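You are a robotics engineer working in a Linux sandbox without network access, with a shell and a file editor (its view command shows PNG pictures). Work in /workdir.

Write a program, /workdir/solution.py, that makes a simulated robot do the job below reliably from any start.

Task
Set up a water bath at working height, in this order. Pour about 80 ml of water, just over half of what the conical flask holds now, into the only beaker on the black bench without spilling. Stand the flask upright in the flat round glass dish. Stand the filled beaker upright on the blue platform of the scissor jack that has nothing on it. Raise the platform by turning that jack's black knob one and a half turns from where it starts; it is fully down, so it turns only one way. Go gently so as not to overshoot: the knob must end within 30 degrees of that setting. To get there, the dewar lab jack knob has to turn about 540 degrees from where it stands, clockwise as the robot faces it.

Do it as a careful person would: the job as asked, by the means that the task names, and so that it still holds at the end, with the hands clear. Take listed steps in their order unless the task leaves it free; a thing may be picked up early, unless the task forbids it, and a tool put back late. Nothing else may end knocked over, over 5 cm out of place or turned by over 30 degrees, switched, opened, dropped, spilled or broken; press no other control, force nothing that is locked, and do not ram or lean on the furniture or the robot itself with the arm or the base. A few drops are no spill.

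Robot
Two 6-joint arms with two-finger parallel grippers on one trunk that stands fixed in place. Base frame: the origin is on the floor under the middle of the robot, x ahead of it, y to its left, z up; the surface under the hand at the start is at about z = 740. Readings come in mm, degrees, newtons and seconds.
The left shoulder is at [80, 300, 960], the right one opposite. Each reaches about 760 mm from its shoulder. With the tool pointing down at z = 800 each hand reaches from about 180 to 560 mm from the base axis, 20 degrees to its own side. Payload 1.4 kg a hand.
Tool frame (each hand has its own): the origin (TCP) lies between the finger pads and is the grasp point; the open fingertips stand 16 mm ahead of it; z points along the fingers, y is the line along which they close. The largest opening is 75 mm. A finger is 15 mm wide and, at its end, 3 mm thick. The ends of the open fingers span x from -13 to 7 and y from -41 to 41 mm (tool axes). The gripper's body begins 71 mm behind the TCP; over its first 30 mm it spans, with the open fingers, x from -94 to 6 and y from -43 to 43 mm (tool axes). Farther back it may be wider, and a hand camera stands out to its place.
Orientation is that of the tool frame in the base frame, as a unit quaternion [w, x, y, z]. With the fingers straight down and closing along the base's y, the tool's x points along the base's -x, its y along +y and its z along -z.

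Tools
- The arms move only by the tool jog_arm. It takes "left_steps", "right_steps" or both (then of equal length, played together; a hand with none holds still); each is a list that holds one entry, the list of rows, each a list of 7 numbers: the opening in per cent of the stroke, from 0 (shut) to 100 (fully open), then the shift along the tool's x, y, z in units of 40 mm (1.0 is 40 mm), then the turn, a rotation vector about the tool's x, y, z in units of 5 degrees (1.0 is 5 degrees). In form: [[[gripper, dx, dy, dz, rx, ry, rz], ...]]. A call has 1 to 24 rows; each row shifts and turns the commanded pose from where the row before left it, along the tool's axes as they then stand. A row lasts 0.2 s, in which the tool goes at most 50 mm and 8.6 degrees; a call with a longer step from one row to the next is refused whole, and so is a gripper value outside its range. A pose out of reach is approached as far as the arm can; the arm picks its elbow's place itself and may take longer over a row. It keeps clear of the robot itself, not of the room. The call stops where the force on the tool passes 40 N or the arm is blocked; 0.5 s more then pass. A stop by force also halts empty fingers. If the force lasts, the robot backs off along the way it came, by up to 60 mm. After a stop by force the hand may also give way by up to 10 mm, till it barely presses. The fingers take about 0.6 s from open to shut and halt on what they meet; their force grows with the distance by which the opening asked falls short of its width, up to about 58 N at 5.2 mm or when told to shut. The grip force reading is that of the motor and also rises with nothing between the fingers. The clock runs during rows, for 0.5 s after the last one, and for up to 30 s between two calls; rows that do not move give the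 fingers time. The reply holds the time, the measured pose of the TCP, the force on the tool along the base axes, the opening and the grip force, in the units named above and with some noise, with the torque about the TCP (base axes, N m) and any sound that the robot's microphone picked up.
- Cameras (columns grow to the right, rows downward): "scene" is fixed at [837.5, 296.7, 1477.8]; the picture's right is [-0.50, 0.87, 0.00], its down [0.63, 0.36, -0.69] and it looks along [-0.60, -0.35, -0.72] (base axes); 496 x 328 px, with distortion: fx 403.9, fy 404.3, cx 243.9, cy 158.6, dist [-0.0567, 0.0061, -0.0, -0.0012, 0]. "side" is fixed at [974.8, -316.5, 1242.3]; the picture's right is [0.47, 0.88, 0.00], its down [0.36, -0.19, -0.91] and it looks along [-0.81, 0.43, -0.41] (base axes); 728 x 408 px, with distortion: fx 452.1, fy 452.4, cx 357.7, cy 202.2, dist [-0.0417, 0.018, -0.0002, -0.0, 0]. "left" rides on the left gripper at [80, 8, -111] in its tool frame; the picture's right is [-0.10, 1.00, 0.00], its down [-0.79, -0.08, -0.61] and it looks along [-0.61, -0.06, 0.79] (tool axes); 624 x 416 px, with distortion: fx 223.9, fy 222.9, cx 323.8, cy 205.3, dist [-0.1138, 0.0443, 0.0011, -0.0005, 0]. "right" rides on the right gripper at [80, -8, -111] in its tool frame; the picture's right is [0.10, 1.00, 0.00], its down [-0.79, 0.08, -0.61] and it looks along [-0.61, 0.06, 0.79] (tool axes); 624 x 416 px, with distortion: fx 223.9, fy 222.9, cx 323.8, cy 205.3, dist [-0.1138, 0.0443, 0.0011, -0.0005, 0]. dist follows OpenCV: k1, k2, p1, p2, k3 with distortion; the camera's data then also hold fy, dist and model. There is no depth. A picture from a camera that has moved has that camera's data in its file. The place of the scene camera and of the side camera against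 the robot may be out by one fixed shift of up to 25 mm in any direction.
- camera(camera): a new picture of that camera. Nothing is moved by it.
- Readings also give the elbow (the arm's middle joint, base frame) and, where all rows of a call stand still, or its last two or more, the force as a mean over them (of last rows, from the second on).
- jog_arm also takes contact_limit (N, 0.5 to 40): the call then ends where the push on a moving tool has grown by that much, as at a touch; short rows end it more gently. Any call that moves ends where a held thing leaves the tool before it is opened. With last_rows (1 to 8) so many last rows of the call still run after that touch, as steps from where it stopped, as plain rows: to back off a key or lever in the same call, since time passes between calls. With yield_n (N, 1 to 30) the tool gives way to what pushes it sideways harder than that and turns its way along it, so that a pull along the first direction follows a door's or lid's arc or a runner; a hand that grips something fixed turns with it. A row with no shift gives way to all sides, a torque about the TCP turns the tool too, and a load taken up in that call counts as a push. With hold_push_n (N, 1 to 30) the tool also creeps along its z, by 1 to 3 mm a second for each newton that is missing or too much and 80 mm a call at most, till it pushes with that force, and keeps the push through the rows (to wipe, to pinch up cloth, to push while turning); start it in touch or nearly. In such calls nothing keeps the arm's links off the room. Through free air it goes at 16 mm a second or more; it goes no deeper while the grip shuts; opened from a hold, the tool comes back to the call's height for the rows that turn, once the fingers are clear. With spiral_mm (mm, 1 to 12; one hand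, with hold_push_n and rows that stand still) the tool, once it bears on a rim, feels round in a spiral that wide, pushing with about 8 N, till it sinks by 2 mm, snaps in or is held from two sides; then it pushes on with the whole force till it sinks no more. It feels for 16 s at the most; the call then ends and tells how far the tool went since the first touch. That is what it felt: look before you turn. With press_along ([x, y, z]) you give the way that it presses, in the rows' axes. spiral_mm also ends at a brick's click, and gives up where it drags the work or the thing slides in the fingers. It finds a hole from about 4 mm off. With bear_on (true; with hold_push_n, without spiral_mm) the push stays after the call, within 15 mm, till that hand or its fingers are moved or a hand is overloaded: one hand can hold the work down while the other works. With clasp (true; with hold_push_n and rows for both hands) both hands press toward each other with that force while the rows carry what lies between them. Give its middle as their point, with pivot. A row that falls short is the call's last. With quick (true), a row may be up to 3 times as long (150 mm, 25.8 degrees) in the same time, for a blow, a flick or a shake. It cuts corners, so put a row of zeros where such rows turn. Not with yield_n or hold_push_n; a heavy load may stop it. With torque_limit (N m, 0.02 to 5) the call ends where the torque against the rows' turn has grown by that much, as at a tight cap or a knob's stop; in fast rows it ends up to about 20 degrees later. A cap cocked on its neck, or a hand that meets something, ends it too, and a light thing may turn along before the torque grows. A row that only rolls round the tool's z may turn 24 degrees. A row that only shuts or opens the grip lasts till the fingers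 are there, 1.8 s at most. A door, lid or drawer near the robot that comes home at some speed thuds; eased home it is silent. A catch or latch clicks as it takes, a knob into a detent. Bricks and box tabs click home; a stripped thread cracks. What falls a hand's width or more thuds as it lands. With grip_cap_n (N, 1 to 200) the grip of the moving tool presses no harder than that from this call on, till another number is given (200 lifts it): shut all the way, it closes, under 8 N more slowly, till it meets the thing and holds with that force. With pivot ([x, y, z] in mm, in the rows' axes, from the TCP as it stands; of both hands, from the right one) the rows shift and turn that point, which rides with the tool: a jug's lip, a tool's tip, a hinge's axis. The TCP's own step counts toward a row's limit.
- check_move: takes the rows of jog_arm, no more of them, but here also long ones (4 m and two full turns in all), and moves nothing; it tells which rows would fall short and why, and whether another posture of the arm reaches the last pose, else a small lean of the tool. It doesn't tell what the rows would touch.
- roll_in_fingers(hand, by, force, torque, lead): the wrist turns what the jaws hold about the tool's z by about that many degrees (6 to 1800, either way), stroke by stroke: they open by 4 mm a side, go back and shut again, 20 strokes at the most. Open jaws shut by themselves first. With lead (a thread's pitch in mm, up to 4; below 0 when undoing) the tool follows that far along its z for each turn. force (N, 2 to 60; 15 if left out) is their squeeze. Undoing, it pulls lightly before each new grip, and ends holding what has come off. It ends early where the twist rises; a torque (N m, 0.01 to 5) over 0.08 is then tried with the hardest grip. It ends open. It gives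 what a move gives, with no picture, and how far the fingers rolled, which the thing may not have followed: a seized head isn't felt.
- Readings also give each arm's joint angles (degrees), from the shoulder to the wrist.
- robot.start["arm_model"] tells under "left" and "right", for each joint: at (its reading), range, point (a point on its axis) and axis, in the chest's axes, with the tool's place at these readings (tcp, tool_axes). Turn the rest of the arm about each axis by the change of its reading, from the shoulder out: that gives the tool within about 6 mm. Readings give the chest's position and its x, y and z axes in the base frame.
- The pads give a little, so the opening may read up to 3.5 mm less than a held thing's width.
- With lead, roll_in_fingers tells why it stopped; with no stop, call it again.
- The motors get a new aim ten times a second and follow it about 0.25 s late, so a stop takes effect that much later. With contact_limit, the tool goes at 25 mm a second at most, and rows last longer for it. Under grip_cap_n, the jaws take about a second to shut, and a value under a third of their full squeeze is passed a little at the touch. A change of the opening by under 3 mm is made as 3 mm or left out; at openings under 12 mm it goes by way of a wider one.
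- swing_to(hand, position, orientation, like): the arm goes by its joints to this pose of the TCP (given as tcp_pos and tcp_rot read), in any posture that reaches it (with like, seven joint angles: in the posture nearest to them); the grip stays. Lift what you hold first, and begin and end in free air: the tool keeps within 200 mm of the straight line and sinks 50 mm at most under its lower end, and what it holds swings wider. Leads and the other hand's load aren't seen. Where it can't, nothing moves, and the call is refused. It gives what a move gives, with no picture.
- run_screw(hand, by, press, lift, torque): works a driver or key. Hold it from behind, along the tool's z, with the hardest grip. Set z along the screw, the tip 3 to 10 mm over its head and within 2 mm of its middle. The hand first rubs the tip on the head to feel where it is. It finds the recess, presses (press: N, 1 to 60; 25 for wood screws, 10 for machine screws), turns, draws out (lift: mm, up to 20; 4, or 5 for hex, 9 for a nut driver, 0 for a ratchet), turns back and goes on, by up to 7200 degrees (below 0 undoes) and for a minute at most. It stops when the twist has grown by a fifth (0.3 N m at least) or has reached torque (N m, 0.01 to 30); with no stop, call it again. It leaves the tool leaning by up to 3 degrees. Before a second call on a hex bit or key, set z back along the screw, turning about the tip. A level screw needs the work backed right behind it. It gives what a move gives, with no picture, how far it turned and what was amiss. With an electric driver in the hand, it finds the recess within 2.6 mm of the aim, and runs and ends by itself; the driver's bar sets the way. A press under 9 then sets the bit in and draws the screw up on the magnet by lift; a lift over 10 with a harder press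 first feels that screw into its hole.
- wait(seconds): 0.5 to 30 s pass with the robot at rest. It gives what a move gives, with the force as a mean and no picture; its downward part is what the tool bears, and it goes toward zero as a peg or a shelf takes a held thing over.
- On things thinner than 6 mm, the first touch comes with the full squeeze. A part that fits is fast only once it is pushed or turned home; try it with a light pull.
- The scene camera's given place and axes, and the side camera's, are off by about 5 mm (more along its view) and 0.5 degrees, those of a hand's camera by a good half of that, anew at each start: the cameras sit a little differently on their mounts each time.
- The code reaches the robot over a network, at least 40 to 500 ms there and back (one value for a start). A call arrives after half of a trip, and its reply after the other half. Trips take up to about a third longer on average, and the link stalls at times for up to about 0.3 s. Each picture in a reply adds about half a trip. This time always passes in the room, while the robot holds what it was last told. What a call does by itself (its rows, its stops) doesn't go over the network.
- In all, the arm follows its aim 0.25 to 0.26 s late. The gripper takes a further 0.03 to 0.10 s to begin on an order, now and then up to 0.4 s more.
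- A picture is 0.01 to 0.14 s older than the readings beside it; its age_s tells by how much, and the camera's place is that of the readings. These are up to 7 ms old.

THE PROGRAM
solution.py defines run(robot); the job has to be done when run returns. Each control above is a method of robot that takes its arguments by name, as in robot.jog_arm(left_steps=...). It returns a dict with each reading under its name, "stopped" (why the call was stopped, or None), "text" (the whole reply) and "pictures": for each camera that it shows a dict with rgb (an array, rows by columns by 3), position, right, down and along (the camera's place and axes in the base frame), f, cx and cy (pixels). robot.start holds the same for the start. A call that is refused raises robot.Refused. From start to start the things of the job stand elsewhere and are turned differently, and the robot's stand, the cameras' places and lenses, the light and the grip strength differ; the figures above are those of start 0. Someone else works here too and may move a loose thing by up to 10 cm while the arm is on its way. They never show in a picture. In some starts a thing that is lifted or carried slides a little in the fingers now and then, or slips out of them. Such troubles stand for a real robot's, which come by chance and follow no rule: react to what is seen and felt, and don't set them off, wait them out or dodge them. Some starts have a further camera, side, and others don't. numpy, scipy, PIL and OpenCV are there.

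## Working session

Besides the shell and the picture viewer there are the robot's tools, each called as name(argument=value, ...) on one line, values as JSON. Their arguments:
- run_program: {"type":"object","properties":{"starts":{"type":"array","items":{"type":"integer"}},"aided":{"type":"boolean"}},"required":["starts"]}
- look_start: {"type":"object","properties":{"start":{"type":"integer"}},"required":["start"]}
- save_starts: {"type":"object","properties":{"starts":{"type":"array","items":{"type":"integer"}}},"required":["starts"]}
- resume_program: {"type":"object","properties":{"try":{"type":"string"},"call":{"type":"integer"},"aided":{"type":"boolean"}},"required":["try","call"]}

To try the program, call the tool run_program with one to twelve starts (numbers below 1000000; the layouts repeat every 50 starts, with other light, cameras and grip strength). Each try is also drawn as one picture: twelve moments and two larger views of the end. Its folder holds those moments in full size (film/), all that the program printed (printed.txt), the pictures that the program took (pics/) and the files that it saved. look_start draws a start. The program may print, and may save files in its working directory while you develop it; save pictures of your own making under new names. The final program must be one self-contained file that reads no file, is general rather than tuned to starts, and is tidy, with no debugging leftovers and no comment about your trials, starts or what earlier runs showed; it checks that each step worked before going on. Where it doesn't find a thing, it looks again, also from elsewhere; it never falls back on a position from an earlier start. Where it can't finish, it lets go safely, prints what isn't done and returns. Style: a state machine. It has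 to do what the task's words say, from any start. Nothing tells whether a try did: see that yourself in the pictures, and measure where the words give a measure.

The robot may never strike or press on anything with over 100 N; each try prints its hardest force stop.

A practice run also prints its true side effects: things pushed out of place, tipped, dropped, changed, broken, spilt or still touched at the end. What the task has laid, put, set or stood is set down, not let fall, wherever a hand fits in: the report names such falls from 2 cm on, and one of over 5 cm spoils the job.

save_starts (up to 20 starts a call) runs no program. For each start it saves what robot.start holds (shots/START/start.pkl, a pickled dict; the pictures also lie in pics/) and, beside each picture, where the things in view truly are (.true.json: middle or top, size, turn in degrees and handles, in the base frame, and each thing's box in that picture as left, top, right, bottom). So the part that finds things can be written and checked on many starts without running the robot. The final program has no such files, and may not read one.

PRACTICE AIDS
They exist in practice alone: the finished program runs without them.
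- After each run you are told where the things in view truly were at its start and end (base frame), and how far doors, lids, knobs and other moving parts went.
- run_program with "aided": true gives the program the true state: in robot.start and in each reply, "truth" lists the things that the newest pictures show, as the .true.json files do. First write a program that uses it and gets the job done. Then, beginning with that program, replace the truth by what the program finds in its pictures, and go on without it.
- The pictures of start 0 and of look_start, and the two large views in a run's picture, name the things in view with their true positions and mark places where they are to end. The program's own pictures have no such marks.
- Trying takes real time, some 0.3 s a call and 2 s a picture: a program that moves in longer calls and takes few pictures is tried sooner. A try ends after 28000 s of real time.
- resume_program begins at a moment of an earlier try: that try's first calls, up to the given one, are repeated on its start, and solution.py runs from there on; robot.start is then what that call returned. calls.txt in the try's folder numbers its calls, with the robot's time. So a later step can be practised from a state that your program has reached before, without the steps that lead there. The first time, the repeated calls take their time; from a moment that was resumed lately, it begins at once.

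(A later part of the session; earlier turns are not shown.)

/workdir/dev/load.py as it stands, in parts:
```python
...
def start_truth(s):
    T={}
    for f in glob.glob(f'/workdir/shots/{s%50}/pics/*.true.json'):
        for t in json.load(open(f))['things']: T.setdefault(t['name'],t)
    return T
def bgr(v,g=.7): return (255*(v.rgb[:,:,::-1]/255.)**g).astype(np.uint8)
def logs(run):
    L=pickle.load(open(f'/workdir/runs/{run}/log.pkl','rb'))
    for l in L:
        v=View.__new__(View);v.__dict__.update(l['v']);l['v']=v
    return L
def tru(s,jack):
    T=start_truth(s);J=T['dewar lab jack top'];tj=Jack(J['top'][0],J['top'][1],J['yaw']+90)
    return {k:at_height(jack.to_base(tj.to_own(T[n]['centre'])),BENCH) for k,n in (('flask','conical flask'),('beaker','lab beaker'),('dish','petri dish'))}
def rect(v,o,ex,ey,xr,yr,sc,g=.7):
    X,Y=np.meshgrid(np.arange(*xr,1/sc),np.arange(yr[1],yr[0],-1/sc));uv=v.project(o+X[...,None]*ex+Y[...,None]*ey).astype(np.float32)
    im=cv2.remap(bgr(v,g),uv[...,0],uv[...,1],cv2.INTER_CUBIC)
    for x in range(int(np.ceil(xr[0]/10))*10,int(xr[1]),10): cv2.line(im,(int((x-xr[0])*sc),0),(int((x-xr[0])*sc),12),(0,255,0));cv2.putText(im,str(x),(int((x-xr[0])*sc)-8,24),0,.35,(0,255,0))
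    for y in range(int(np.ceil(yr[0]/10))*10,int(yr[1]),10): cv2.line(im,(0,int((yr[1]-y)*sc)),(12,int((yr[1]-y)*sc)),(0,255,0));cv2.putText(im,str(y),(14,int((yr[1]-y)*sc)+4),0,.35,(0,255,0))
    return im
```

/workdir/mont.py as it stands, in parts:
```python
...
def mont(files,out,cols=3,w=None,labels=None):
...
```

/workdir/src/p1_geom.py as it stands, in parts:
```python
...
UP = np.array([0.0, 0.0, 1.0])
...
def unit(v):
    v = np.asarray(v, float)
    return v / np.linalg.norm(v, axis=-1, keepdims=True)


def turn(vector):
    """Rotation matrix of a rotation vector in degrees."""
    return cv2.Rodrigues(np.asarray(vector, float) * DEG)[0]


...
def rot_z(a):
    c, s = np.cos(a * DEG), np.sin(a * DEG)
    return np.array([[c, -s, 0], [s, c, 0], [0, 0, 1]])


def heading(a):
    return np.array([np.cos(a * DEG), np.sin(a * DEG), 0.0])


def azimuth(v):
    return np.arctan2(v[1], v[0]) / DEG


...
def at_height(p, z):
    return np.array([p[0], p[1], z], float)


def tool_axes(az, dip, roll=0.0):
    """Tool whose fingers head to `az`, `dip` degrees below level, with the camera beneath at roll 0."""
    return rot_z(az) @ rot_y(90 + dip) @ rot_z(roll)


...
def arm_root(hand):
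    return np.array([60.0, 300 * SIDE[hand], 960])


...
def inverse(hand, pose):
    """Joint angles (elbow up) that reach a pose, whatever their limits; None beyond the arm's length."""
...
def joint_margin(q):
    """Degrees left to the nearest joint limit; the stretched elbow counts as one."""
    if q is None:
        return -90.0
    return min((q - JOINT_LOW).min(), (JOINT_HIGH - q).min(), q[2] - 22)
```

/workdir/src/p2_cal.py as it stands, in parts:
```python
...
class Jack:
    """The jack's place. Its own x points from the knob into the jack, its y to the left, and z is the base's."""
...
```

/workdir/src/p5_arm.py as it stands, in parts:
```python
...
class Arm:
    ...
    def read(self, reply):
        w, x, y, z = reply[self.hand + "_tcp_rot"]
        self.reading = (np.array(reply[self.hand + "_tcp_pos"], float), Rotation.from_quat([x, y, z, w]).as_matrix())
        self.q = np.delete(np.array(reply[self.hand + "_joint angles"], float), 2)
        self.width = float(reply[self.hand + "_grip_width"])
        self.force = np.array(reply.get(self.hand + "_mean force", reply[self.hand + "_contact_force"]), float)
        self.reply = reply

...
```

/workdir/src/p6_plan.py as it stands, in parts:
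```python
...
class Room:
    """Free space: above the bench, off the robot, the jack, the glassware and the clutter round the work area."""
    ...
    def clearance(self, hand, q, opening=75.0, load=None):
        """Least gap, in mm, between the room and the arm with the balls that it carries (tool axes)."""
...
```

```bash
cd /workdir; cat dev/e3.py; cat runs/007_start2/printed.txt; ls runs/007_start2 runs; nproc; free -g
```

```text
def run(robot):
    try:
        d=Dev(robot);d.calibrate('right');d.park('right');d.calibrate('left');d.retruth();j=d.cal.jack;h='right';a=d.arms[h];l=d.arms['left']
        F,B,Dh=d.T['flask'],d.T['beaker'],d.T['dish'];az=azimuth(F-arm_root(h))
        d.view('left',B+25*UP,-50,28,230,'b0',above=25,gap=10)
        R=tool_axes(az,20);g=(F+120*UP,R)
        d.go(h,(g[0]-60*heading(az),R));a.settle();keep(a.look(),'pre');a.move(g,step=12);a.settle();keep(a.look(),'at');d.tell('at')
        a.grip(0,rows=2);d.tell('grip');keep(a.look(),'grip')
        G=compose(invert(a.pose),(F,np.eye(3)))
        a.move((g[0]+40*UP,R),step=8);d.tell('lift');keep(a.look(),'lift');print(a.settle(),a.sag);d.tell('lift2')
        def pose(psi,spin,tilt):
            Rf=turn(tilt*heading(psi+90))@rot_z(psi-90+spin-az);lip=Rf@(145*UP)+turn(tilt*heading(psi+90))@(16*heading(psi))
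            P=B+(95+np.interp(tilt,[0,30,45,60,75],[165,130,75,40,24]))*UP-12*heading(psi)
            return compose((P-lip,Rf),invert(G))
        best=None;room=d.room(h,skip=('flask',))
        for psi in range(60,181,10):
            for spin in (30,):
                qs=[inverse(h,pose(psi,spin,t)) for t in (0,30,45,60,75,85,95)];m=min(joint_margin(q) for q in qs)
                if m>0:
                    c=min(room.clearance(h,q,32) for q in qs);print(psi,spin,round(m),round(c))
                    if best is None or min(m,c*3)>best[0]: best=(min(m,c*3),psi,spin)
        _,psi,spin=best;p0=pose(psi,spin,0)
        a.move((at_height(g[0],p0[0][2]),R),step=15);a.move(p0,step=20,angle=3);d.tell('over');keep(l.look(),'p0')
        a.follow([pose(psi,spin,t) for t in np.arange(3,70.1,3)]);a.settle();d.tell('70');keep(l.look(),'p70');keep(a.look(),'r70')
        for t in (74,76,78,80,82,84,85,86,87,88):
            a.move(pose(psi,spin,t),angle=.5);a.rest(12);d.tell(t);keep(l.look(),'p%d'%t,tilt=np.arccos((a.pose[1]@G[1])[2,2])/DEG)
        keep(a.look(),'r88')
        a.follow([pose(psi,spin,t) for t in np.arange(87,-1,-3)]);keep(l.look(),'end');d.tell('back')
        a.move((at_height(g[0],p0[0][2]),R),step=20,angle=3);a.move((g[0]+12*UP,R),step=15);a.settle();keep(a.look(),'rend')
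        for k in range(5):
            a.move((a.aim[0]-5*UP,R),step=2.5);a.rest(3);d.tell('down')
        a.sag=np.zeros(6);a.grip(75);a.move((g[0]-60*heading(az),R),step=12);d.tell('done')
    finally: dump()
cal right 0.0 True [-0.    0.    0.05 -0.01  0.01 -0.  ]
cal right 10.0 True [ 0.03 -0.19 -0.07  0.01  0.01  0.02]
cal right 5.0 True [-0.13  0.06  0.03 -0.02  0.01  0.05]
cal left 0.0 True [-0.08  0.06 -0.05 -0.02 -0.    0.  ]
cal left 10.0 True [-0.05  0.01  0.08 -0.02  0.02  0.05]
cal left 0.0 True [-0.21  0.37 -0.2   0.01  0.03 -0.02]
b0 left 0.0 True [ 0.16  0.19  0.03 -0.05 -0.07  0.05]
at t 68.6 err [-0.76  0.74 -1.51] dq [-0.06  0.08  0.07  0.17 -0.59 -0.07] w 75.0 F [ 2.37  0.93 -1.37] [('conical', [608.0, -241.0, 812.0], 0, {}), ('lab bea', [411.0, 176.0, 787.0], 0, {}), ('petri d', [446.0, -226.0, 747.0], 0, {})] []
grip t 71.2 err [-1.06  0.54 -1.39] dq [-0.06  0.08  0.07 -0.03 -0.49 -0.07] w 35.2 F [ 3.42  0.65 -0.47] [('conical', [608.0, -240.0, 813.0], 1, {}), ('lab bea', [411.0, 176.0, 787.0], 0, {}), ('petri d', [446.0, -226.0, 747.0], 0, {})] []
lift t 75.0 err [-13.39  -0.66 -26.86] dq [-0.16  1.13  1.11  2.68 -0.69 -0.07] w 35.2 F [-3.3 -0.3 -5.2] [('conical', [591.0, -242.0, 826.0], 5, {}), ('lab bea', [411.0, 176.0, 787.0], 0, {}), ('petri d', [446.0, -226.0, 747.0], 0, {})] []
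0.7611570221987005 [-0.05 -1.52 -0.7  -3.35 -0.26 -0.1 ]
lift2 t 83.3 err [-0.46  0.14 -0.13] dq [-0.06 -0.07  0.01  0.18 -0.29 -0.17] w 35.2 F [-2.6 -0.8 -2.8] [('conical', [608.0, -241.0, 853.0], 1, {}), ('lab bea', [411.0, 176.0, 787.0], 0, {}), ('petri d', [446.0, -226.0, 747.0], 0, {})] []
110 30 30 -51
120 30 37 -37
130 30 39 -32
140 30 30 -27
150 30 23 -17
160 30 17 -8
170 30 11 -1
over t 94.3 err [10.16  2.42  8.45] dq [-0.12 -0.09 -1.13 -1.68  1.34  0.04] w 35.2 F [ 5.8  1.8 -1.8] [('conical', [448.0, 175.0, 924.0], 3, {}), ('lab bea', [411.0, 176.0, 787.0], 0, {}), ('petri d', [446.0, -226.0, 747.0], 0, {})] []
70 t 105.6 err [-0.5  -0.01  0.21] dq [-0.01 -0.03  0.04 -0.03 -0.2  -0.1 ] w 35.2 F [ 1.2  0.5 -4.7] [('conical', [492.0, 166.0, 848.0], 70, {}), ('lab bea', [411.0, 176.0, 787.0], 0, {}), ('petri d', [446.0, -226.0, 747.0], 0, {})] []
74 t 115.7 err [0.8  2.02 4.79] dq [ 0.15 -0.2  -0.34 -0.02  0.36  0.3 ] w 35.2 F [ 0.46 -0.17 -1.62] [('conical', [495.0, 168.0, 855.0], 75, {}), ('lab bea', [411.0, 176.0, 787.0], 0, {}), ('petri d', [446.0, -226.0, 747.0], 0, {})] []
76 t 122.8 err [0.56 1.69 3.88] dq [ 0.06 -0.26 -0.63  0.84 -0.03  0.05] w 35.2 F [ 1.18  0.79 -1.21] [('conical', [495.0, 167.0, 855.0], 77, {}), ('lab bea', [411.0, 176.0, 787.0], 0, {}), ('petri d', [446.0, -226.0, 747.0], 0, {})] []
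78 t 129.8 err [0.17 0.62 1.9 ] dq [-0.03 -0.12 -0.35  0.65 -0.03  0.19] w 35.2 F [ 1.17  0.56 -1.75] [('conical', [494.0, 166.0, 855.0], 79, {}), ('lab bea', [411.0, 176.0, 787.0], 0, {}), ('petri d', [446.0, -226.0, 747.0], 0, {})] []
80 t 136.7 err [0.36 0.34 1.42] dq [-0.02 -0.11 -0.35  0.38 -0.2   0.47] w 35.2 F [ 1.32  0.89 -1.51] [('conical', [494.0, 166.0, 857.0], 80, {}), ('lab bea', [411.0, 176.0, 787.0], 0, {}), ('petri d', [446.0, -226.0, 747.0], 0, {})] []
82 t 143.7 err [ 0.42 -0.22  1.05] dq [-0.01 -0.14 -0.13  0.15 -0.07  0.15] w 35.2 F [ 1.63  1.71 -1.87] [('conical', [494.0, 166.0, 859.0], 83, {}), ('lab bea', [411.0, 176.0, 787.0], 0, {}), ('petri d', [446.0, -226.0, 747.0], 0, {})] []
84 t 150.6 err [0.34 0.87 2.3 ] dq [ 0.   -0.12 -0.37  0.54  0.08  0.13] w 35.2 F [ 1.49  0.91 -1.58] [('conical', [494.0, 167.0, 863.0], 85, {}), ('lab bea', [411.0, 176.0, 787.0], 0, {}), ('petri d', [446.0, -226.0, 747.0], 0, {})] []
85 t 157.2 err [0.89 1.   3.52] dq [-0.01 -0.17 -0.04 -0.25  0.05  0.16] w 35.2 F [ 1.82  1.72 -1.78] [('conical', [494.0, 167.0, 866.0], 86, {}), ('lab bea', [411.0, 176.0, 787.0], 0, {}), ('petri d', [446.0, -226.0, 747.0], 0, {})] []
86 t 163.8 err [0.81 1.57 4.83] dq [ 0.09 -0.23 -0.2  -0.24  0.23 -0.19] w 35.2 F [ 1.57  1.41 -1.65] [('conical', [494.0, 168.0, 869.0], 87, {}), ('lab bea', [411.0, 176.0, 787.0], 0, {}), ('petri d', [446.0, -226.0, 747.0], 0, {})] []
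87 t 170.3 err [1.72 1.53 6.49] dq [-0.02 -0.3  -0.16 -0.71  0.03 -0.11] w 35.2 F [ 1.26  0.44 -1.43] [('conical', [494.0, 168.0, 872.0], 88, {}), ('lab bea', [411.0, 176.0, 787.0], 0, {}), ('petri d', [446.0, -226.0, 747.0], 0, {})] []
88 t 176.9 err [1.7  2.71 8.58] dq [ 0.09 -0.38 -0.3  -0.78  0.22 -0.17] w 35.0 F [ 1.28  0.72 -1.1 ] [('conical', [494.0, 170.0, 875.0], 90, {}), ('lab bea', [411.0, 176.0, 787.0], 0, {}), ('petri d', [446.0, -226.0, 747.0], 0, {})] []
back t 188.8 err [10.93  7.48 13.36] dq [ 0.28 -0.66 -0.77 -3.09  1.91 -1.35] w 35.0 F [-2.3 -0.6 -3.3] [('conical', [449.0, 186.0, 937.0], 7, {}), ('lab bea', [411.0, 176.0, 787.0], 0, {}), ('petri d', [446.0, -226.0, 747.0], 0, {})] []
down t 213.2 err [0.35 1.65 2.85] dq [ 0.06 -0.38 -0.05  0.34 -0.12  0.22] w 35.0 F [-0.14 -0.42  0.69] [('conical', [608.0, -239.0, 825.0], 1, {}), ('lab bea', [411.0, 176.0, 787.0], 0, {}), ('petri d', [446.0, -226.0, 747.0], 0, {})] []
down t 216.0 err [-0.87  1.44 -1.12] dq [ 0.06 -0.15 -0.17  0.74 -0.22  0.22] w 35.0 F [-0.39 -0.32  0.31] [('conical', [607.0, -239.0, 816.0], 1, {}), ('lab bea', [411.0, 176.0, 787.0], 0, {}), ('petri d', [446.0, -226.0, 747.0], 0, {})] []
down t 218.8 err [0.02 1.16 1.14] dq [ 0.06 -0.24 -0.17  0.73 -0.12  0.22] w 35.0 F [-0.93 -0.46  1.19] [('conical', [608.0, -239.0, 813.0], 1, {}), ('lab bea', [411.0, 176.0, 787.0], 0, {}), ('petri d', [446.0, -226.0, 747.0], 0, {})] []
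down t 221.6 err [2.13 1.42 6.13] dq [ 0.06 -0.55 -0.25  0.11 -0.22  0.22] w 35.0 F [-1.22 -0.29  1.61] [('conical', [611.0, -239.0, 813.0], 1, {}), ('lab bea', [411.0, 176.0, 787.0], 0, {}), ('petri d', [446.0, -226.0, 747.0], 0, {})] []
down t 224.4 err [ 4.14  1.59 11.23] dq [ 0.06 -0.86 -0.31 -0.31 -0.22  0.22] w 35.0 F [-0.91 -0.52  2.3 ] [('conical', [613.0, -238.0, 814.0], 2, {}), ('lab bea', [411.0, 176.0, 787.0], 0, {}), ('petri d', [446.0, -226.0, 747.0], 0, {})] []
done t 227.8 err [-2.79  0.77 -2.38] dq [-0.   -0.13  0.36  0.28 -0.18  0.3 ] w 75.0 F [ 4.6  0.4 -3. ] [('conical', [616.0, -239.0, 812.0], 0, {}), ('lab bea', [411.0, 176.0, 787.0], 0, {}), ('petri d', [446.0, -226.0, 747.0], 0, {})] []
runs:
004_start0
005_start0
005_start6
006_start2
007_start2

runs/007_start2:
calls.txt
film
film.png
log.pkl
pics
printed.txt
solution.py
2
               total        used        free      shared  buff/cache   available
Mem:               3           0           3           0           0           3
Swap:              0           0           0
```

```bash
cd /workdir; cat mont.py; cat > dev/t12.py <<'E'
exec(open('/workdir/dev/load.py').read())
L=logs('007_start2')
for l in L: print(l['tag'],l['v'].name,l['v'].p,l.get('tilt'))
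ims=[bgr(l['v']) for l in L if l['tag'] in('b0','pre','at','grip','lift','p0','p70','r70','r88')]
cv2.imwrite('v/a.png',np.vstack([np.hstack(ims[i:i+3]) for i in (0,3,6)]))
E
python3 dev/t12.py
```

```text
import sys,cv2,numpy as np
def mont(files,out,cols=3,w=None,labels=None):
    ims=[cv2.imread(f) if isinstance(f,str) else f for f in files]
    if w: ims=[cv2.resize(i,(w,int(i.shape[0]*w/i.shape[1])),interpolation=cv2.INTER_AREA if w<i.shape[1] else cv2.INTER_CUBIC) for i in ims]
    H=max(i.shape[0] for i in ims);W=max(i.shape[1] for i in ims)
    rows=(len(ims)+cols-1)//cols
    M=np.zeros((rows*H,cols*W,3),np.uint8)
    for k,i in enumerate(ims):
        r,c=divmod(k,cols); M[r*H:r*H+i.shape[0],c*W:c*W+i.shape[1]]=i
        if labels: cv2.putText(M,str(labels[k]),(c*W+4,r*H+16),0,0.55,(0,255,255),2)
    cv2.imwrite(out,M)
cal right [ 406.43 -104.29 1030.75] None
cal right [ 540.59 -149.17 1029.26] None
cal right [ 362.08   17.03 1040.72] None
cal left [ 394.19   91.98 1024.92] None
cal left [ 530.04  143.63 1028.89] None
cal left [ 345.75  -16.71 1039.98] None
b0 left [286.28 322.26 873.3 ] None
pre right [ 406.28 -276.74  822.39] None
at right [ 465.03 -273.64  821.32] None
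grip right [ 465.05 -273.54  821.39] None
lift right [ 450.24 -275.13  847.01] None
p0 left [285.26 322.72 873.69] None
p70 left [285.91 323.19 874.23] None
r70 right [496.43  37.04 926.11] None
p74 left [285.46 322.82 874.03] 74.20276732192751
p76 left [285.45 322.9  874.  ] 76.0134169606342
p78 left [284.96 323.14 873.98] 77.7635546725584
p80 left [284.49 323.45 874.23] 79.5675572537892
p82 left [284.46 323.36 874.62] 81.8748947731121
p84 left [284.2  323.73 874.71] 83.9708019155845
p85 left [284.25 323.95 875.05] 85.22887929396369
p86 left [283.92 324.12 875.73] 86.57727182013775
p87 left [283.83 324.07 875.94] 87.52185395579403
p88 left [283.72 324.2  875.94] 88.91466868101759
r88 right [472.45  43.06 952.3 ] None
end left [283.74 324.13 876.04] None
rend right [ 465.95 -272.43  834.56] None
```

View /workdir/v/a.png

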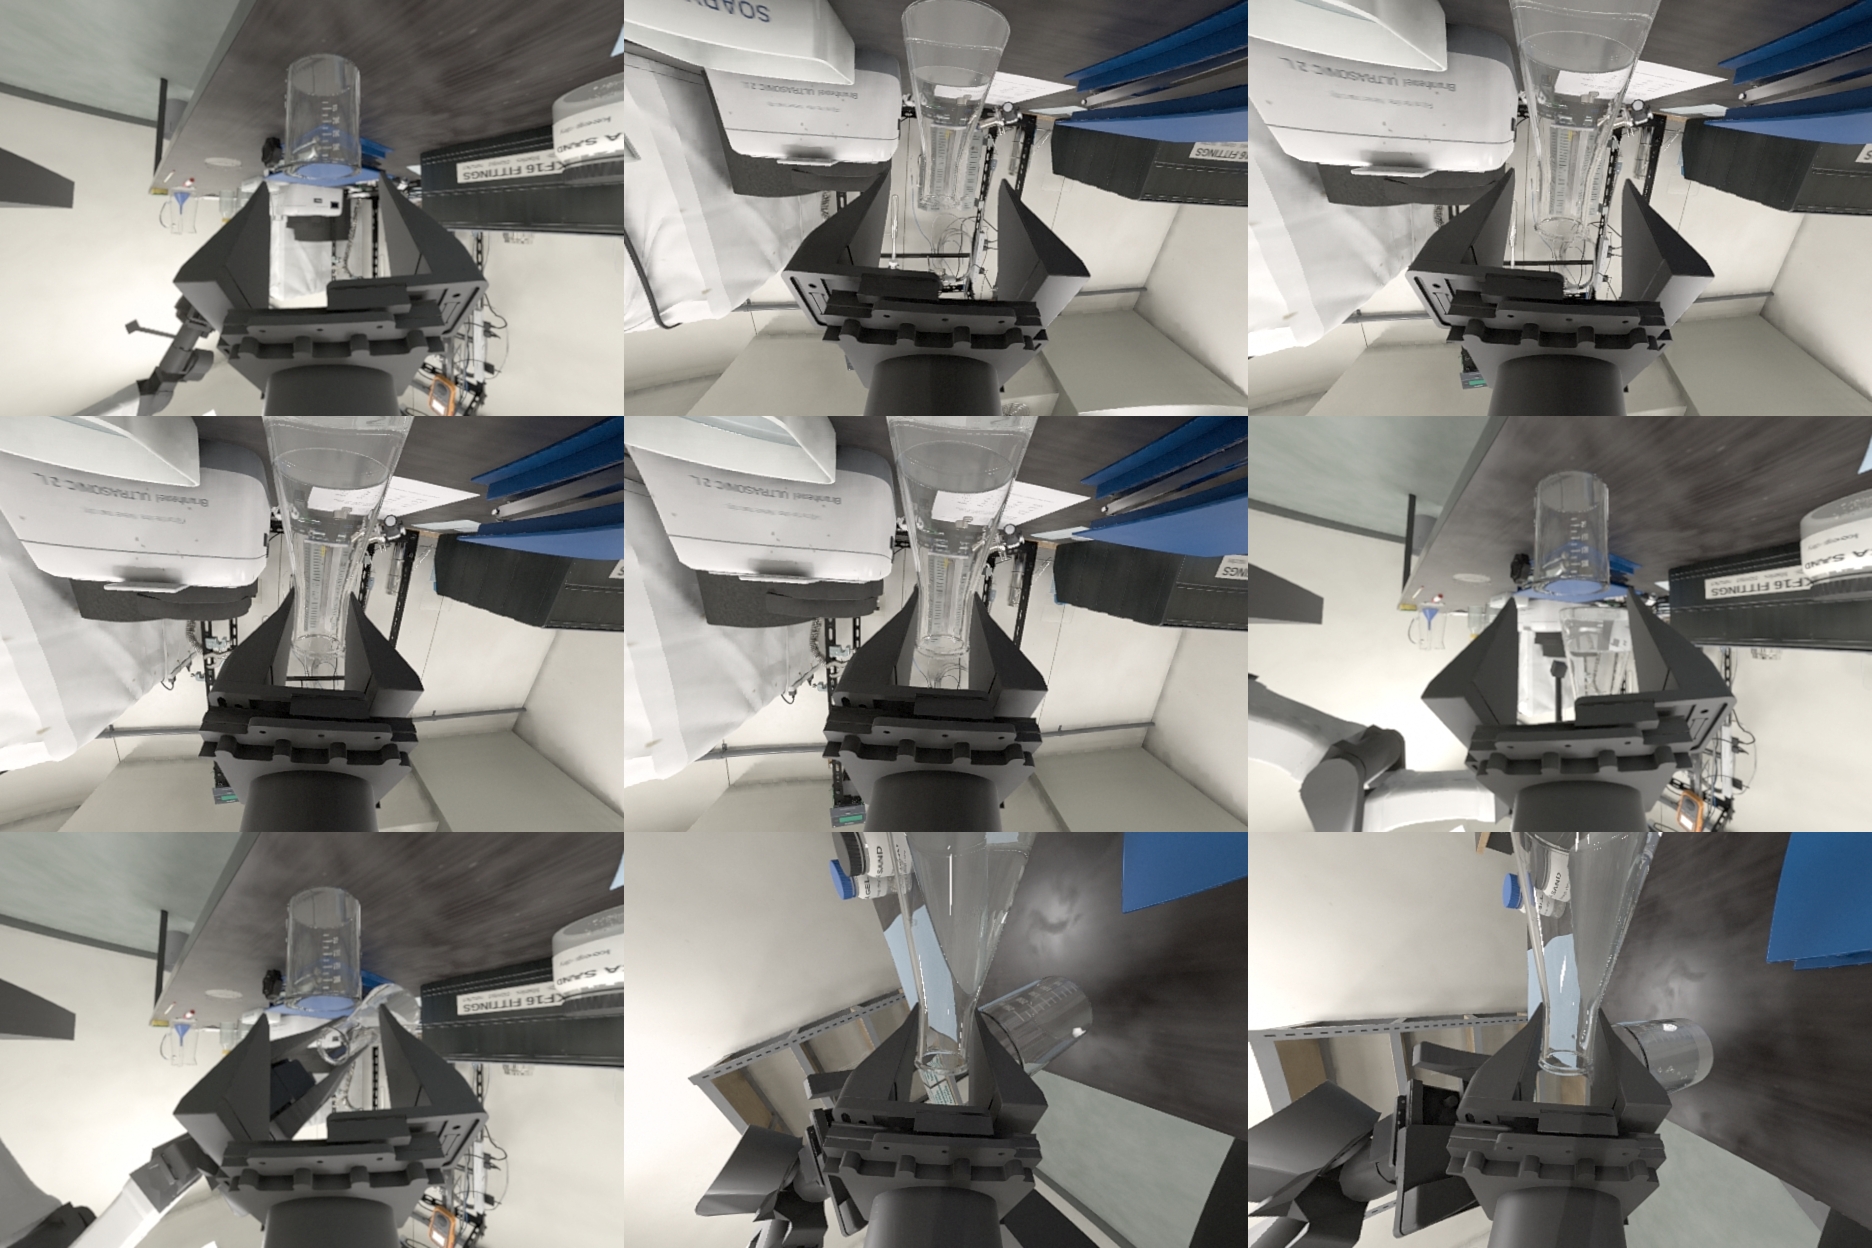

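```bash
cd /workdir; cat > dev/t12.py <<'E'
exec(open('/workdir/dev/load.py').read())
L=logs('007_start2')
B=[l for l in L if l['tag']=='b0'][0]['T']['beaker']
ims=[];lab=[]
for l in L:
    if l['v'].name=='left' and l['tag']!='cal':
        v=l['v'];d=unit(at_height(B-v.p,0));ex=np.cross(d,UP)
        ims.append(rect(v,B-35*d,ex,UP,(-50,50),(-10,150),3.6));lab.append(l['tag'])
mont(ims,'v/a.png',5,labels=lab)
E
python3 dev/t12.py
```

```text
(no output)
```

View /workdir/v/a.png

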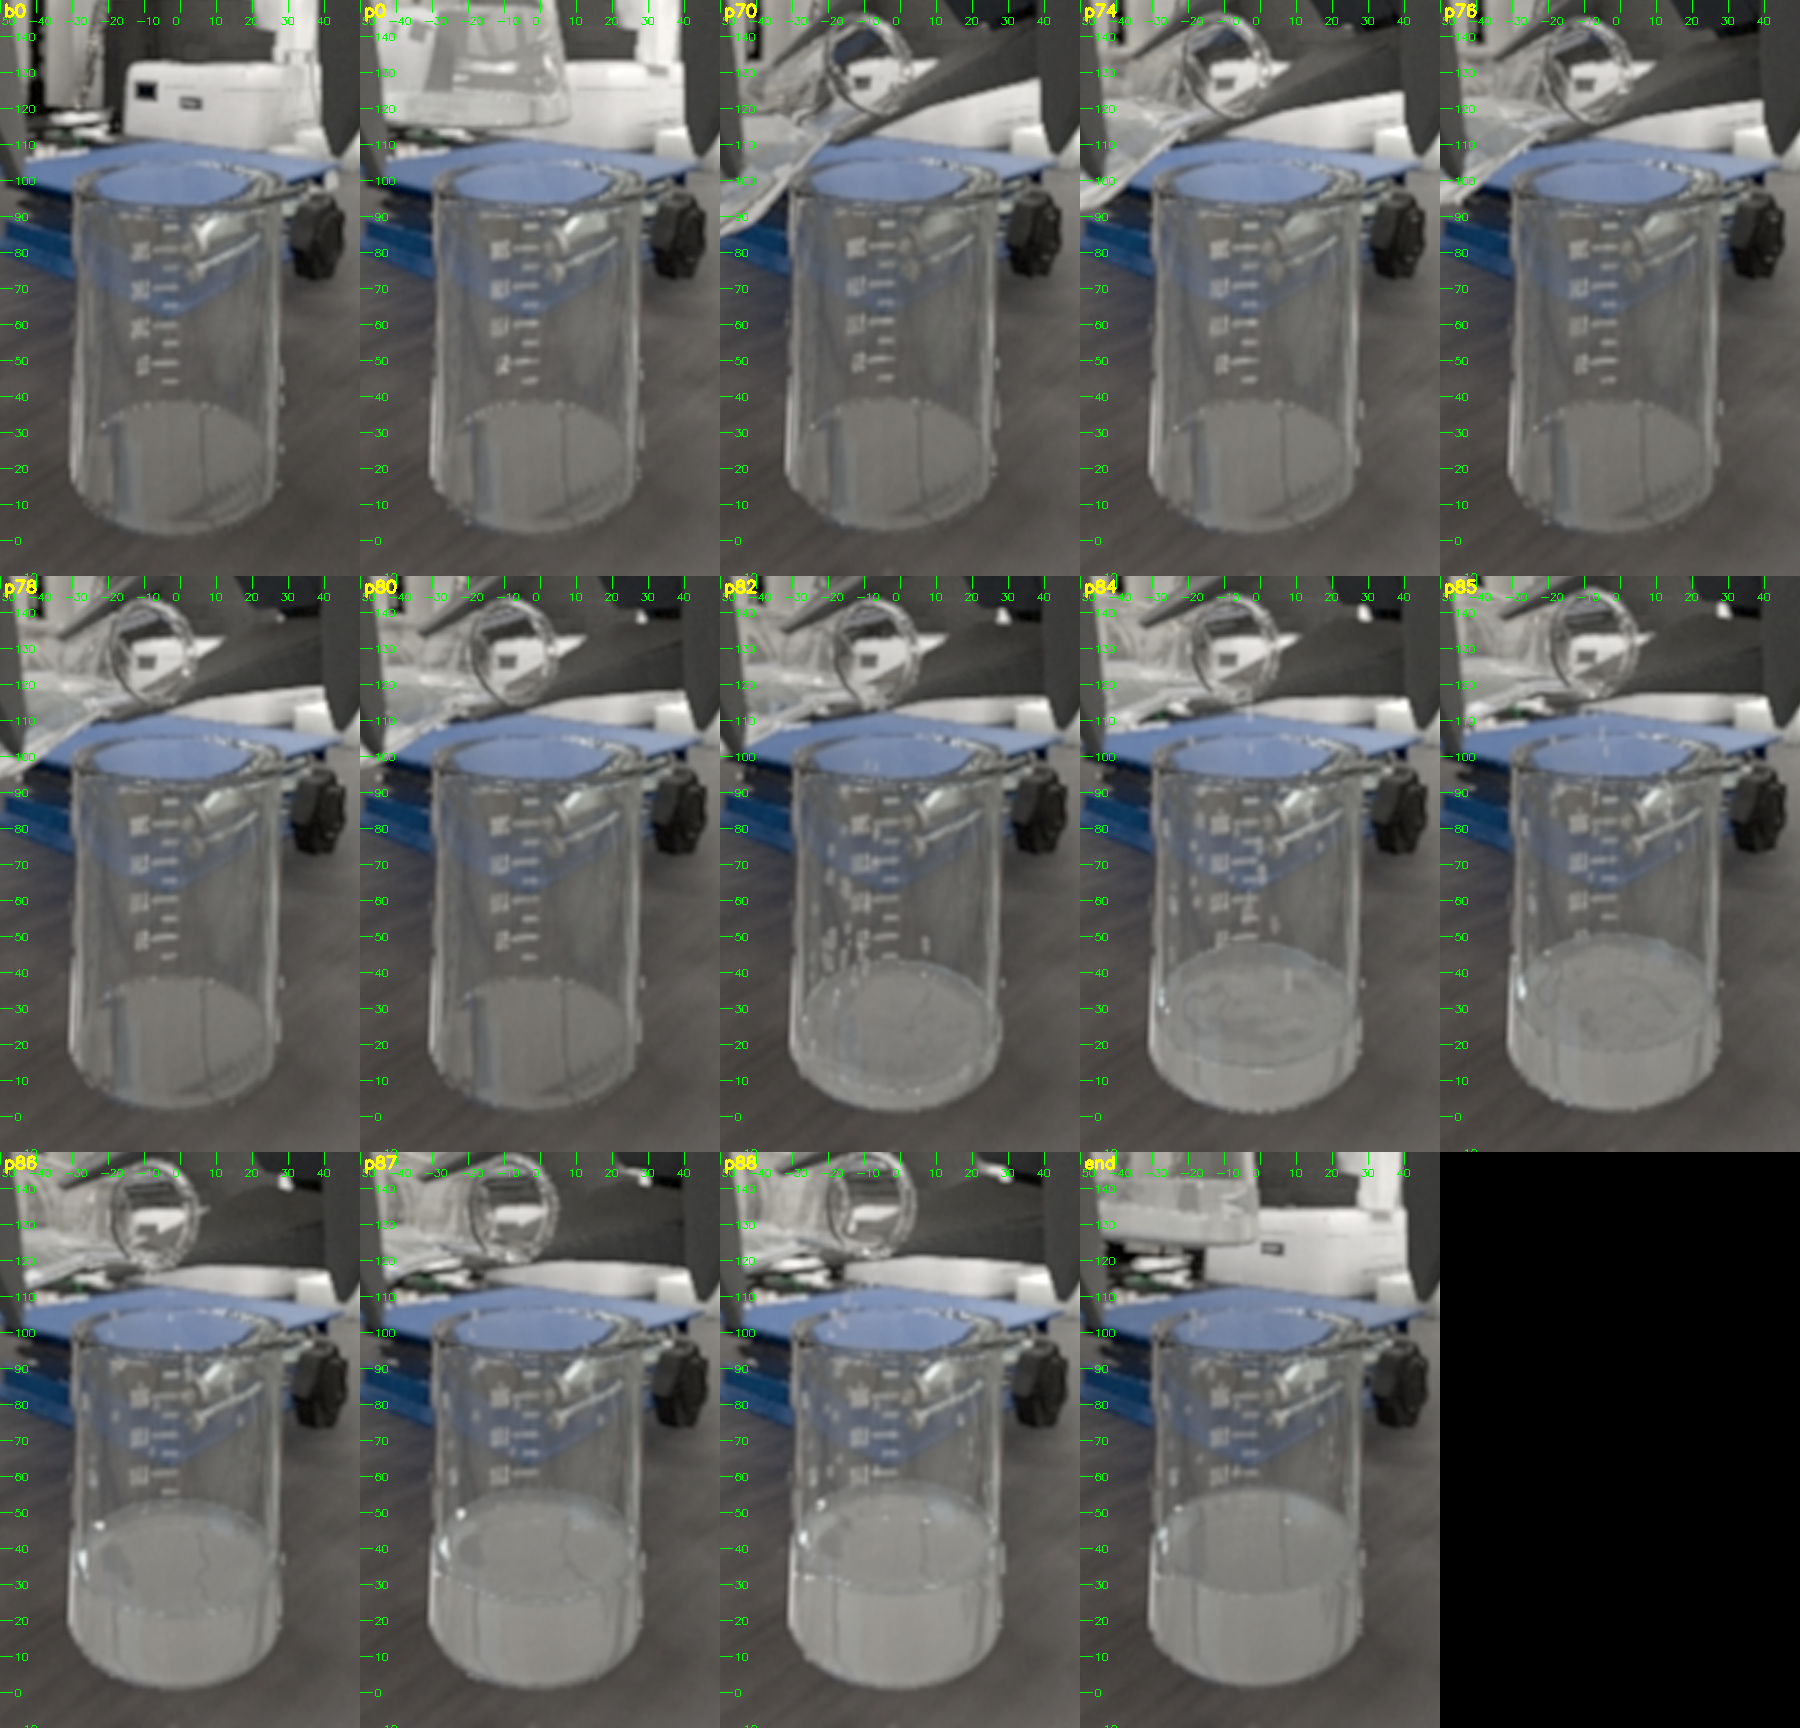

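```bash
cd /workdir
cat dev/t11.py; python3 - <<'E'
exec(open('/workdir/dev/load.py').read())
T=start_truth(2)
for k,t in T.items(): print(t)
E
cat > dev/t13.py <<'E'
exec(open('/workdir/dev/load.py').read())
def compose(a,b): return a[0]+a[1]@b[0],a[1]@b[1]
def invert(a): return -a[1].T@a[0],a[1].T
def layout(s):
    T=start_truth(s);J=T['dewar lab jack top'];j=Jack(J['top'][0],J['top'][1],J['yaw']+90)
    return j,tru(s,j)
h='right'
def ok(pose,room,op,load=None):
    q=inverse(h,pose);m=joint_margin(q)
    return m,(room.clearance(h,q,op,load) if m>0 else -99)
for s in range(50):
    j,T=layout(s);F,B,D=T['flask'],T['beaker'],T['dish'];out=[]
    for dip in (20,30,40,50):
        room=Room(j,[(B,40,836),(D,45,755)])
        az0=azimuth(F-arm_root(h));g=-99
        for da in range(-60,61,10):
            R=tool_axes(az0+da,dip);r=[ok((F+z*UP-b*heading(az0+da),R),room,75) for z,b in((120,0),(120,70),(200,0))]
            g=max(g,min(min(m,c) for m,c in r))
        G=invert((120*UP,tool_axes(0,dip)))
        room=Room(j,[(B,40,836)]);az0=azimuth(D-arm_root(h));d=-99
        for da in range(-100,101,10):
            R=tool_axes(az0+da,dip);r=[ok((D+z*UP-b*heading(az0+da),R),room,75) for z,b in((120,0),(120,50),(170,0))]
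            d=max(d,min(min(m,c) for m,c in r))
        def pose(psi,spin,tilt):
            Rf=turn(tilt*heading(psi+90))@rot_z(psi-90+spin);lip=Rf@(145*UP)+turn(tilt*heading(psi+90))@(16*heading(psi))
            P=B+(95+np.interp(tilt,[0,30,45,60,75],[165,130,75,40,24]))*UP-12*heading(psi)
            return (P-lip,Rf)
        best=(-99,0,0);room=Room(j,[(D,45,755)])
        load=np.array([[*(G[0]+G[1]@np.array(p)),r] for p,r in [((30*np.cos(a),30*np.sin(a),8),12) for a in np.arange(8)*np.pi/4]])
        for psi in range(30,211,15):
            for spin in range(-30,76,15):
                m=99
                for t in (95,0,60,80):
                    m=min(m,*ok(compose(pose(psi,spin,t),invert(G)),room,35,load))
                    if m<best[0]: break
                if m>best[0]: best=(m,psi,spin)
        out.append('%3.0f %3.0f %3.0f(%3d,%3d)'%(g,d,*best))
    print('%2d r%3.0f'%(s,np.linalg.norm((B-arm_root(h))[:2])),' | '.join(out))
E
time python3 dev/t13.py
```

```text
from load import *
g=np.mgrid[-42:42:1.,-42:42:1.,1.5:145:1.].reshape(3,-1).T+.5
r=np.interp(g[:,2],[0,110,145],[40.8,14.6,14.6]);g=g[np.hypot(g[:,0],g[:,1])<r]
print('level',[(h,(g[:,2]<h).sum()//1000) for h in (10,15,20,25,30,35,40,45)])
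print([(t,((g-[14.6,0,145])@[-np.sin(t*DEG),0,np.cos(t*DEG)]<0).sum()//1000) for t in range(55,106,3)])
def knob_pose(j,beta,side,r=26):
    out=j.R@np.array([0,np.sin(beta*DEG),np.cos(beta*DEG)]);z=-out;y=side*j.R[:,0]
    return j.to_base([-125.5,0,768])+r*out,np.c_[np.cross(y,z),y,z]
for J in [(x,y,0) for x in (480,530,580) for y in (-50,50)]+[(587,-21,-45),(587,-163,-45),(587,-92,-45),(516,-92,-45)]:
    j=Jack(*J);room=Room(j,[(j.origin,36,892)]);o=[]
    for h in SIDE:
        for side in (1,-1):
            ok=[]
            for b in range(-70,71,5):
                q=inverse(h,knob_pose(j,b,side))
                if joint_margin(q)>4:
                    B=arm_balls(h,q,26);G=room.gaps(B);G[[0,1,5,6]]=99;G[[2,7]]+=8
                    if G.min()>2: ok.append(b)
            if ok:o.append((h,side,ok[0],ok[-1],len(ok)*5-5))
    print(J,o)
{'name': 'conical flask', 'centre': [608.0, -241.0, 812.0], 'size': [84.0, 84.0, 145.0], 'yaw': 26.0, 'tilt': 0, 'foot_top_z': [740.0, 885.0], 'box': [220, 226, 255, 293]}
{'name': 'lab beaker', 'centre': [411.0, 176.0, 787.0], 'size': [75.0, 71.0, 95.0], 'yaw': 62.0, 'tilt': 0, 'foot_top_z': [740.0, 835.0], 'box': [402, 277, 438, 334]}
{'name': 'petri dish', 'centre': [446.0, -226.0, 747.0], 'size': [88.0, 88.0, 14.0], 'yaw': -30.0, 'tilt': 0, 'foot_top_z': [740.0, 754.0], 'box': [279, 257, 313, 276]}
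{'name': 'dewar lab jack top', 'top': [580.0, 0.0, 796.0], 'size': [188.0, 175.0], 'yaw': -90.0}
{'name': 'dewar lab jack knob', 'centre': [483.0, 0.0, 768.0], 'handles': [[454.0, 0.0, 768.0]], 'moves': 'turns', 'axis': [1.0, 0.0, 0.0], 'pivot': [462.0, 0.0, 768.0], 'now': -0.0, 'shut_open': [0.0, 5040.0], 'box': [340, 279, 359, 295]}
{'name': 'wiping cloth', 'centre': [457.0, 478.0, 741.0], 'corners': [[571.0, 358.0, 741.0], [576.0, 597.0, 741.0], [334.0, 604.0, 741.0], [330.0, 365.0, 741.0]], 'top_z': 742.0, 'own_corners': [[334.0, 604.0, 741.0], [330.0, 365.0, 741.0], [571.0, 358.0, 741.0], [576.0, 597.0, 741.0]], 'lies_open': 1.0, 'box': [455, 348, 645, 414]}
{'name': 'lid', 'centre': [640.0, 360.0, 829.0], 'size': [51.0, 51.0, 15.0], 'yaw': -90.0, 'tilt': 0, 'foot_top_z': [821.0, 836.0], 'box': [390, 359, 423, 387]}
{'name': 'silica sand jar', 'centre': [640.0, 360.0, 786.0], 'size': [60.0, 60.0, 93.0], 'yaw': -90.0, 'tilt': 0, 'foot_top_z': [740.0, 833.0], 'box': [400, 381, 426, 414]}
{'name': 'soapy water tray', 'centre': [628.0, -400.0, 761.0], 'size': [140.0, 88.0, 42.0], 'yaw': -90.0, 'tilt': 0, 'foot_top_z': [740.0, 782.0], 'box': [185, 241, 225, 279]}
{'name': 'lab thermometer', 'centre': [360.0, -550.0, 745.0], 'size': [300.0, 11.0, 11.0], 'yaw': -90.0, 'tilt': 0, 'foot_top_z': [740.0, 751.0], 'box': [237, 215, 287, 241]}
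{'name': 'silica gel jar', 'centre': [640.0, 440.0, 786.0], 'size': [60.0, 60.0, 93.0], 'yaw': -90.0, 'tilt': 0, 'foot_top_z': [740.0, 833.0], 'box': [425, 402, 466, 414]}
{'name': 'marker pen', 'centre': [430.0, -600.0, 749.0], 'size': [135.0, 20.0, 18.0], 'yaw': -90.0, 'tilt': 0, 'foot_top_z': [740.0, 758.0], 'box': [221, 220, 246, 236]}
{'name': 'dewar lab jack thrust collar', 'centre': [490.0, 0.0, 768.0], 'moves': 'slides', 'axis': [0.12, 0.0, 0.99], 'now': -0.0, 'shut_open': [-2.0, 70.0]}
{'name': 'front organiser lid', 'centre': [747.0, 277.0, 896.0], 'handles': [[721.0, 277.0, 899.0]], 'moves': 'turns', 'axis': [0.0, 1.0, 0.0], 'pivot': [771.0, 420.0, 898.0], 'now': -0.0, 'shut_open': [0.0, 100.0], 'box': [253, 296, 395, 390]}
{'name': 'dewar lab jack lower inner arm', 'centre': [536.0, 0.0, 764.0], 'moves': 'turns', 'axis': [0.0, 1.0, 0.0], 'pivot': [660.0, 0.0, 752.0], 'now': -0.0, 'shut_open': [-2.0, 62.0], 'box': [321, 308, 356, 323]}
 0 r697  39  21  -3(120,  0) |  46  30 -99(  0,  0) |  55  40 -99(  0,  0) |  55  45 -99(  0,  0)
 1 r534  34  18  19(165, 15) |  41  29  19(165, 15) |  49  36  18(165, 15) |  57  39   7(165, 15)
 2 r591  45  28  14(180, 15) |  53  35  10(165,  0) |  62  42  13(165,  0) |  49  52  -6(150,  0)
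 3 r660  40  25 -10(135,-15) |  50  31 -10(135,-15) |  57  41 -99(  0,  0) |  51  51 -99(  0,  0)
 4 r468  36 -31   7( 90, 30) |  43  -6  -1(195, 15) |  51  14  -1(195, 15) |  56  26 -13(135, 15)
 5 r659  28 -99  32(135, 15) |  37 -27  26(150, 15) |  46   5 -99(  0,  0) |  53  21 -99(  0,  0)
 6 r635  41  18  26(150, 30) |  48  29  24(150, 15) |  56  35  21(135, 15) |  58  38 -99(  0,  0)
 7 r640  42  24  40(135, 30) |  49  30  31(135, 15) |  56  41  15(135, 15) |  58  49 -99(  0,  0)
 8 r693  46  18  29(135, 15) |  52  29   1(135, 15) |  52  37 -99(  0,  0) |  35  40 -99(  0,  0)
 9 r608  45  34  19(165, 15) |  59  41  19(165, 15) |  57  49  16(165,  0) |  39  59 -99(  0,  0)
10 r604  36  23  32(150, 45) |  43  30  30(150, 30) |  51  41  23(150, 30) |  56  48 -22(135,  0)
11 r623  36  18  22(150, 45) |  43  29  21(150,  0) |  51  36  21(150,  0) |  54  39 -99(  0,  0)
12 r552  44  29  16(105, 30) |  50  37  17(180, 15) |  57  44  16(180, 15) |  59  52  -2(165, 15)
13 r723  46  29   6(135,  0) |  53  35 -99(  0,  0) |  62  42 -99(  0,  0) |  48  52 -99(  0,  0)
14 r562  44  23  16(120, 45) |  56  30  16(180, 15) |  61  41   9(120, 15) |  43  48   1(165, 15)
15 r793  23  10 -99(  0,  0) |  29  25 -99(  0,  0) |  40  29 -99(  0,  0) |  47  33 -99(  0,  0)
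16 r631  47  29  20(150, 15) |  53  35  20(150,  0) |  49  42  11(150,  0) |  31  52 -99(  0,  0)
17 r552  43  18  20(120, 45) |  50  25  20(165, 45) |  57  29  18(165, 30) |  60  33   7(150, 30)
18 r591  44  27  30(135, 15) |  54  33  30(135, 15) |  51  41  25(135, 30) |  30  52  13(135, 15)
19 r746  26  18 -99(  0,  0) |  34  29 -99(  0,  0) |  40  35 -99(  0,  0) |  47  39 -99(  0,  0)
20 r762  46  31 -99(  0,  0) |  61  39 -99(  0,  0) |  55  48 -99(  0,  0) |  34  57 -99(  0,  0)
21 r494  40  24   7( 90, 15) |  50  30  11(195, 15) |  57  41   7(180, 15) |  60  49   7(180, 15)
22 r618  46  18  21(150, 15) |  53  29  21(150, 15) |  62  37  21(150,  0) |  48  41 -99(  0,  0)
23 r673  40  21 -10(135,-15) |  50  30 -10(135,-15) |  57  40 -99(  0,  0) |  56  45 -99(  0,  0)
24 r504  31  18  -3(105, 45) |  39  28  -4(195, 15) |  47  33  -4(195, 15) |  55  37 -13(150, 60)
25 r477  40  28  15( 90, 30) |  50  34  11(195, 15) |  57  42   8(180, 30) |  60  52   8(180, 30)
26 r755  39  20 -99(  0,  0) |  46  30 -99(  0,  0) |  55  40 -99(  0,  0) |  59  44 -99(  0,  0)
27 r762  25 -99 -99(  0,  0) |  32 -23 -99(  0,  0) |  40   5 -99(  0,  0) |  48   8 -99(  0,  0)
28 r689  45  28  29(135, 15) |  52  34   6(135, 15) |  62  42 -99(  0,  0) |  50  52 -99(  0,  0)
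29 r534  35  18  15(180, 15) |  42  29  16(180, 15) |  51  37  13(180, 15) |  56  40  -1(165, 30)
30 r540  31  18  12(195, 15) |  38  26  14(195, 15) |  47  30   5(180, 30) |  55  34  -7(180, 15)
31 r718  23   6  11(135,  0) |  29   5 -99(  0,  0) |  40   7 -99(  0,  0) |  48   7 -99(  0,  0)
32 r710  38  22 -26(135, 15) |  45  30 -99(  0,  0) |  53  41 -99(  0,  0) |  58  47 -99(  0,  0)
33 r660  44  28 -13(105, 15) |  50  34 -13(135,-15) |  57  42 -99(  0,  0) |  55  52 -99(  0,  0)
34 r568  33  20  22(165, 15) |  40  30  22(165, 30) |  48  40  22(165, 30) |  57  44  11(150, 30)
35 r749  41  18 -99(  0,  0) |  49  29 -99(  0,  0) |  58  38 -99(  0,  0) |  51  41 -99(  0,  0)
36 r622  37  18  28(150, 45) |  44  28  27(150, 30) |  53  34  20(150, 15) |  57  37 -99(  0,  0)
37 r549  29 -13  18(165, 15) |  38  12  19(165, 15) |  47  20  19(165, 15) |  53  25  17(165, 15)
38 r679  35  15  29(135, 15) |  42  24  20(135, 15) |  49  28 -99(  0,  0) |  34  32 -99(  0,  0)
39 r467  32  21   8(195, 15) |  39  30   9(195, 15) |  48  40   6(180, 30) |  56  46   6(180, 30)
40 r465  29  18  16(105, 45) |  38  29  15(120, 60) |  47  34  13(180, 30) |  52  38   7(180, 30)
41 r650  42  15  26(135, 15) |  49  19  26(135, 15) |  56  23   8(135, 15) |  58  32 -99(  0,  0)
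42 r660  46  29  23(165,  0) |  55  36  14(165,  0) |  61  43 -99(  0,  0) |  45  52 -99(  0,  0)
43 r665  40  29  31(135, 30) |  49  36  30(135, 15) |  49  43 -99(  0,  0) |  45  52 -99(  0,  0)
44 r516  44  18   9(195, 15) |  51  29  12(195, 15) |  58  34  -0(180, 15) |  50  37  -0(180, 15)
45 r562  41  18  26(150, 45) |  48  25  26(150, 45) |  57  30  25(150, 30) |  48  33  18(150, 30)
46 r708  45  24  23(135, 15) |  51  31 -99(  0,  0) |  61  41 -99(  0,  0) |  51  50 -99(  0,  0)
47 r601  44  13  14(195,  0) |  50  10  11(180,  0) |  57  22  11(165,  0) |  57  32 -13(135, 15)
48 r649  41  18  30(135, 30) |  48  27  25(150, 15) |  56  32 -20(150,  0) |  58  35 -99(  0,  0)
49 r692  43  20  23(150, 15) |  52  30   2(135, 15) |  62  40 -99(  0,  0) |  49  44 -99(  0,  0)
real	0m16.768s
user	0m16.854s
sys	0m0.064s
```

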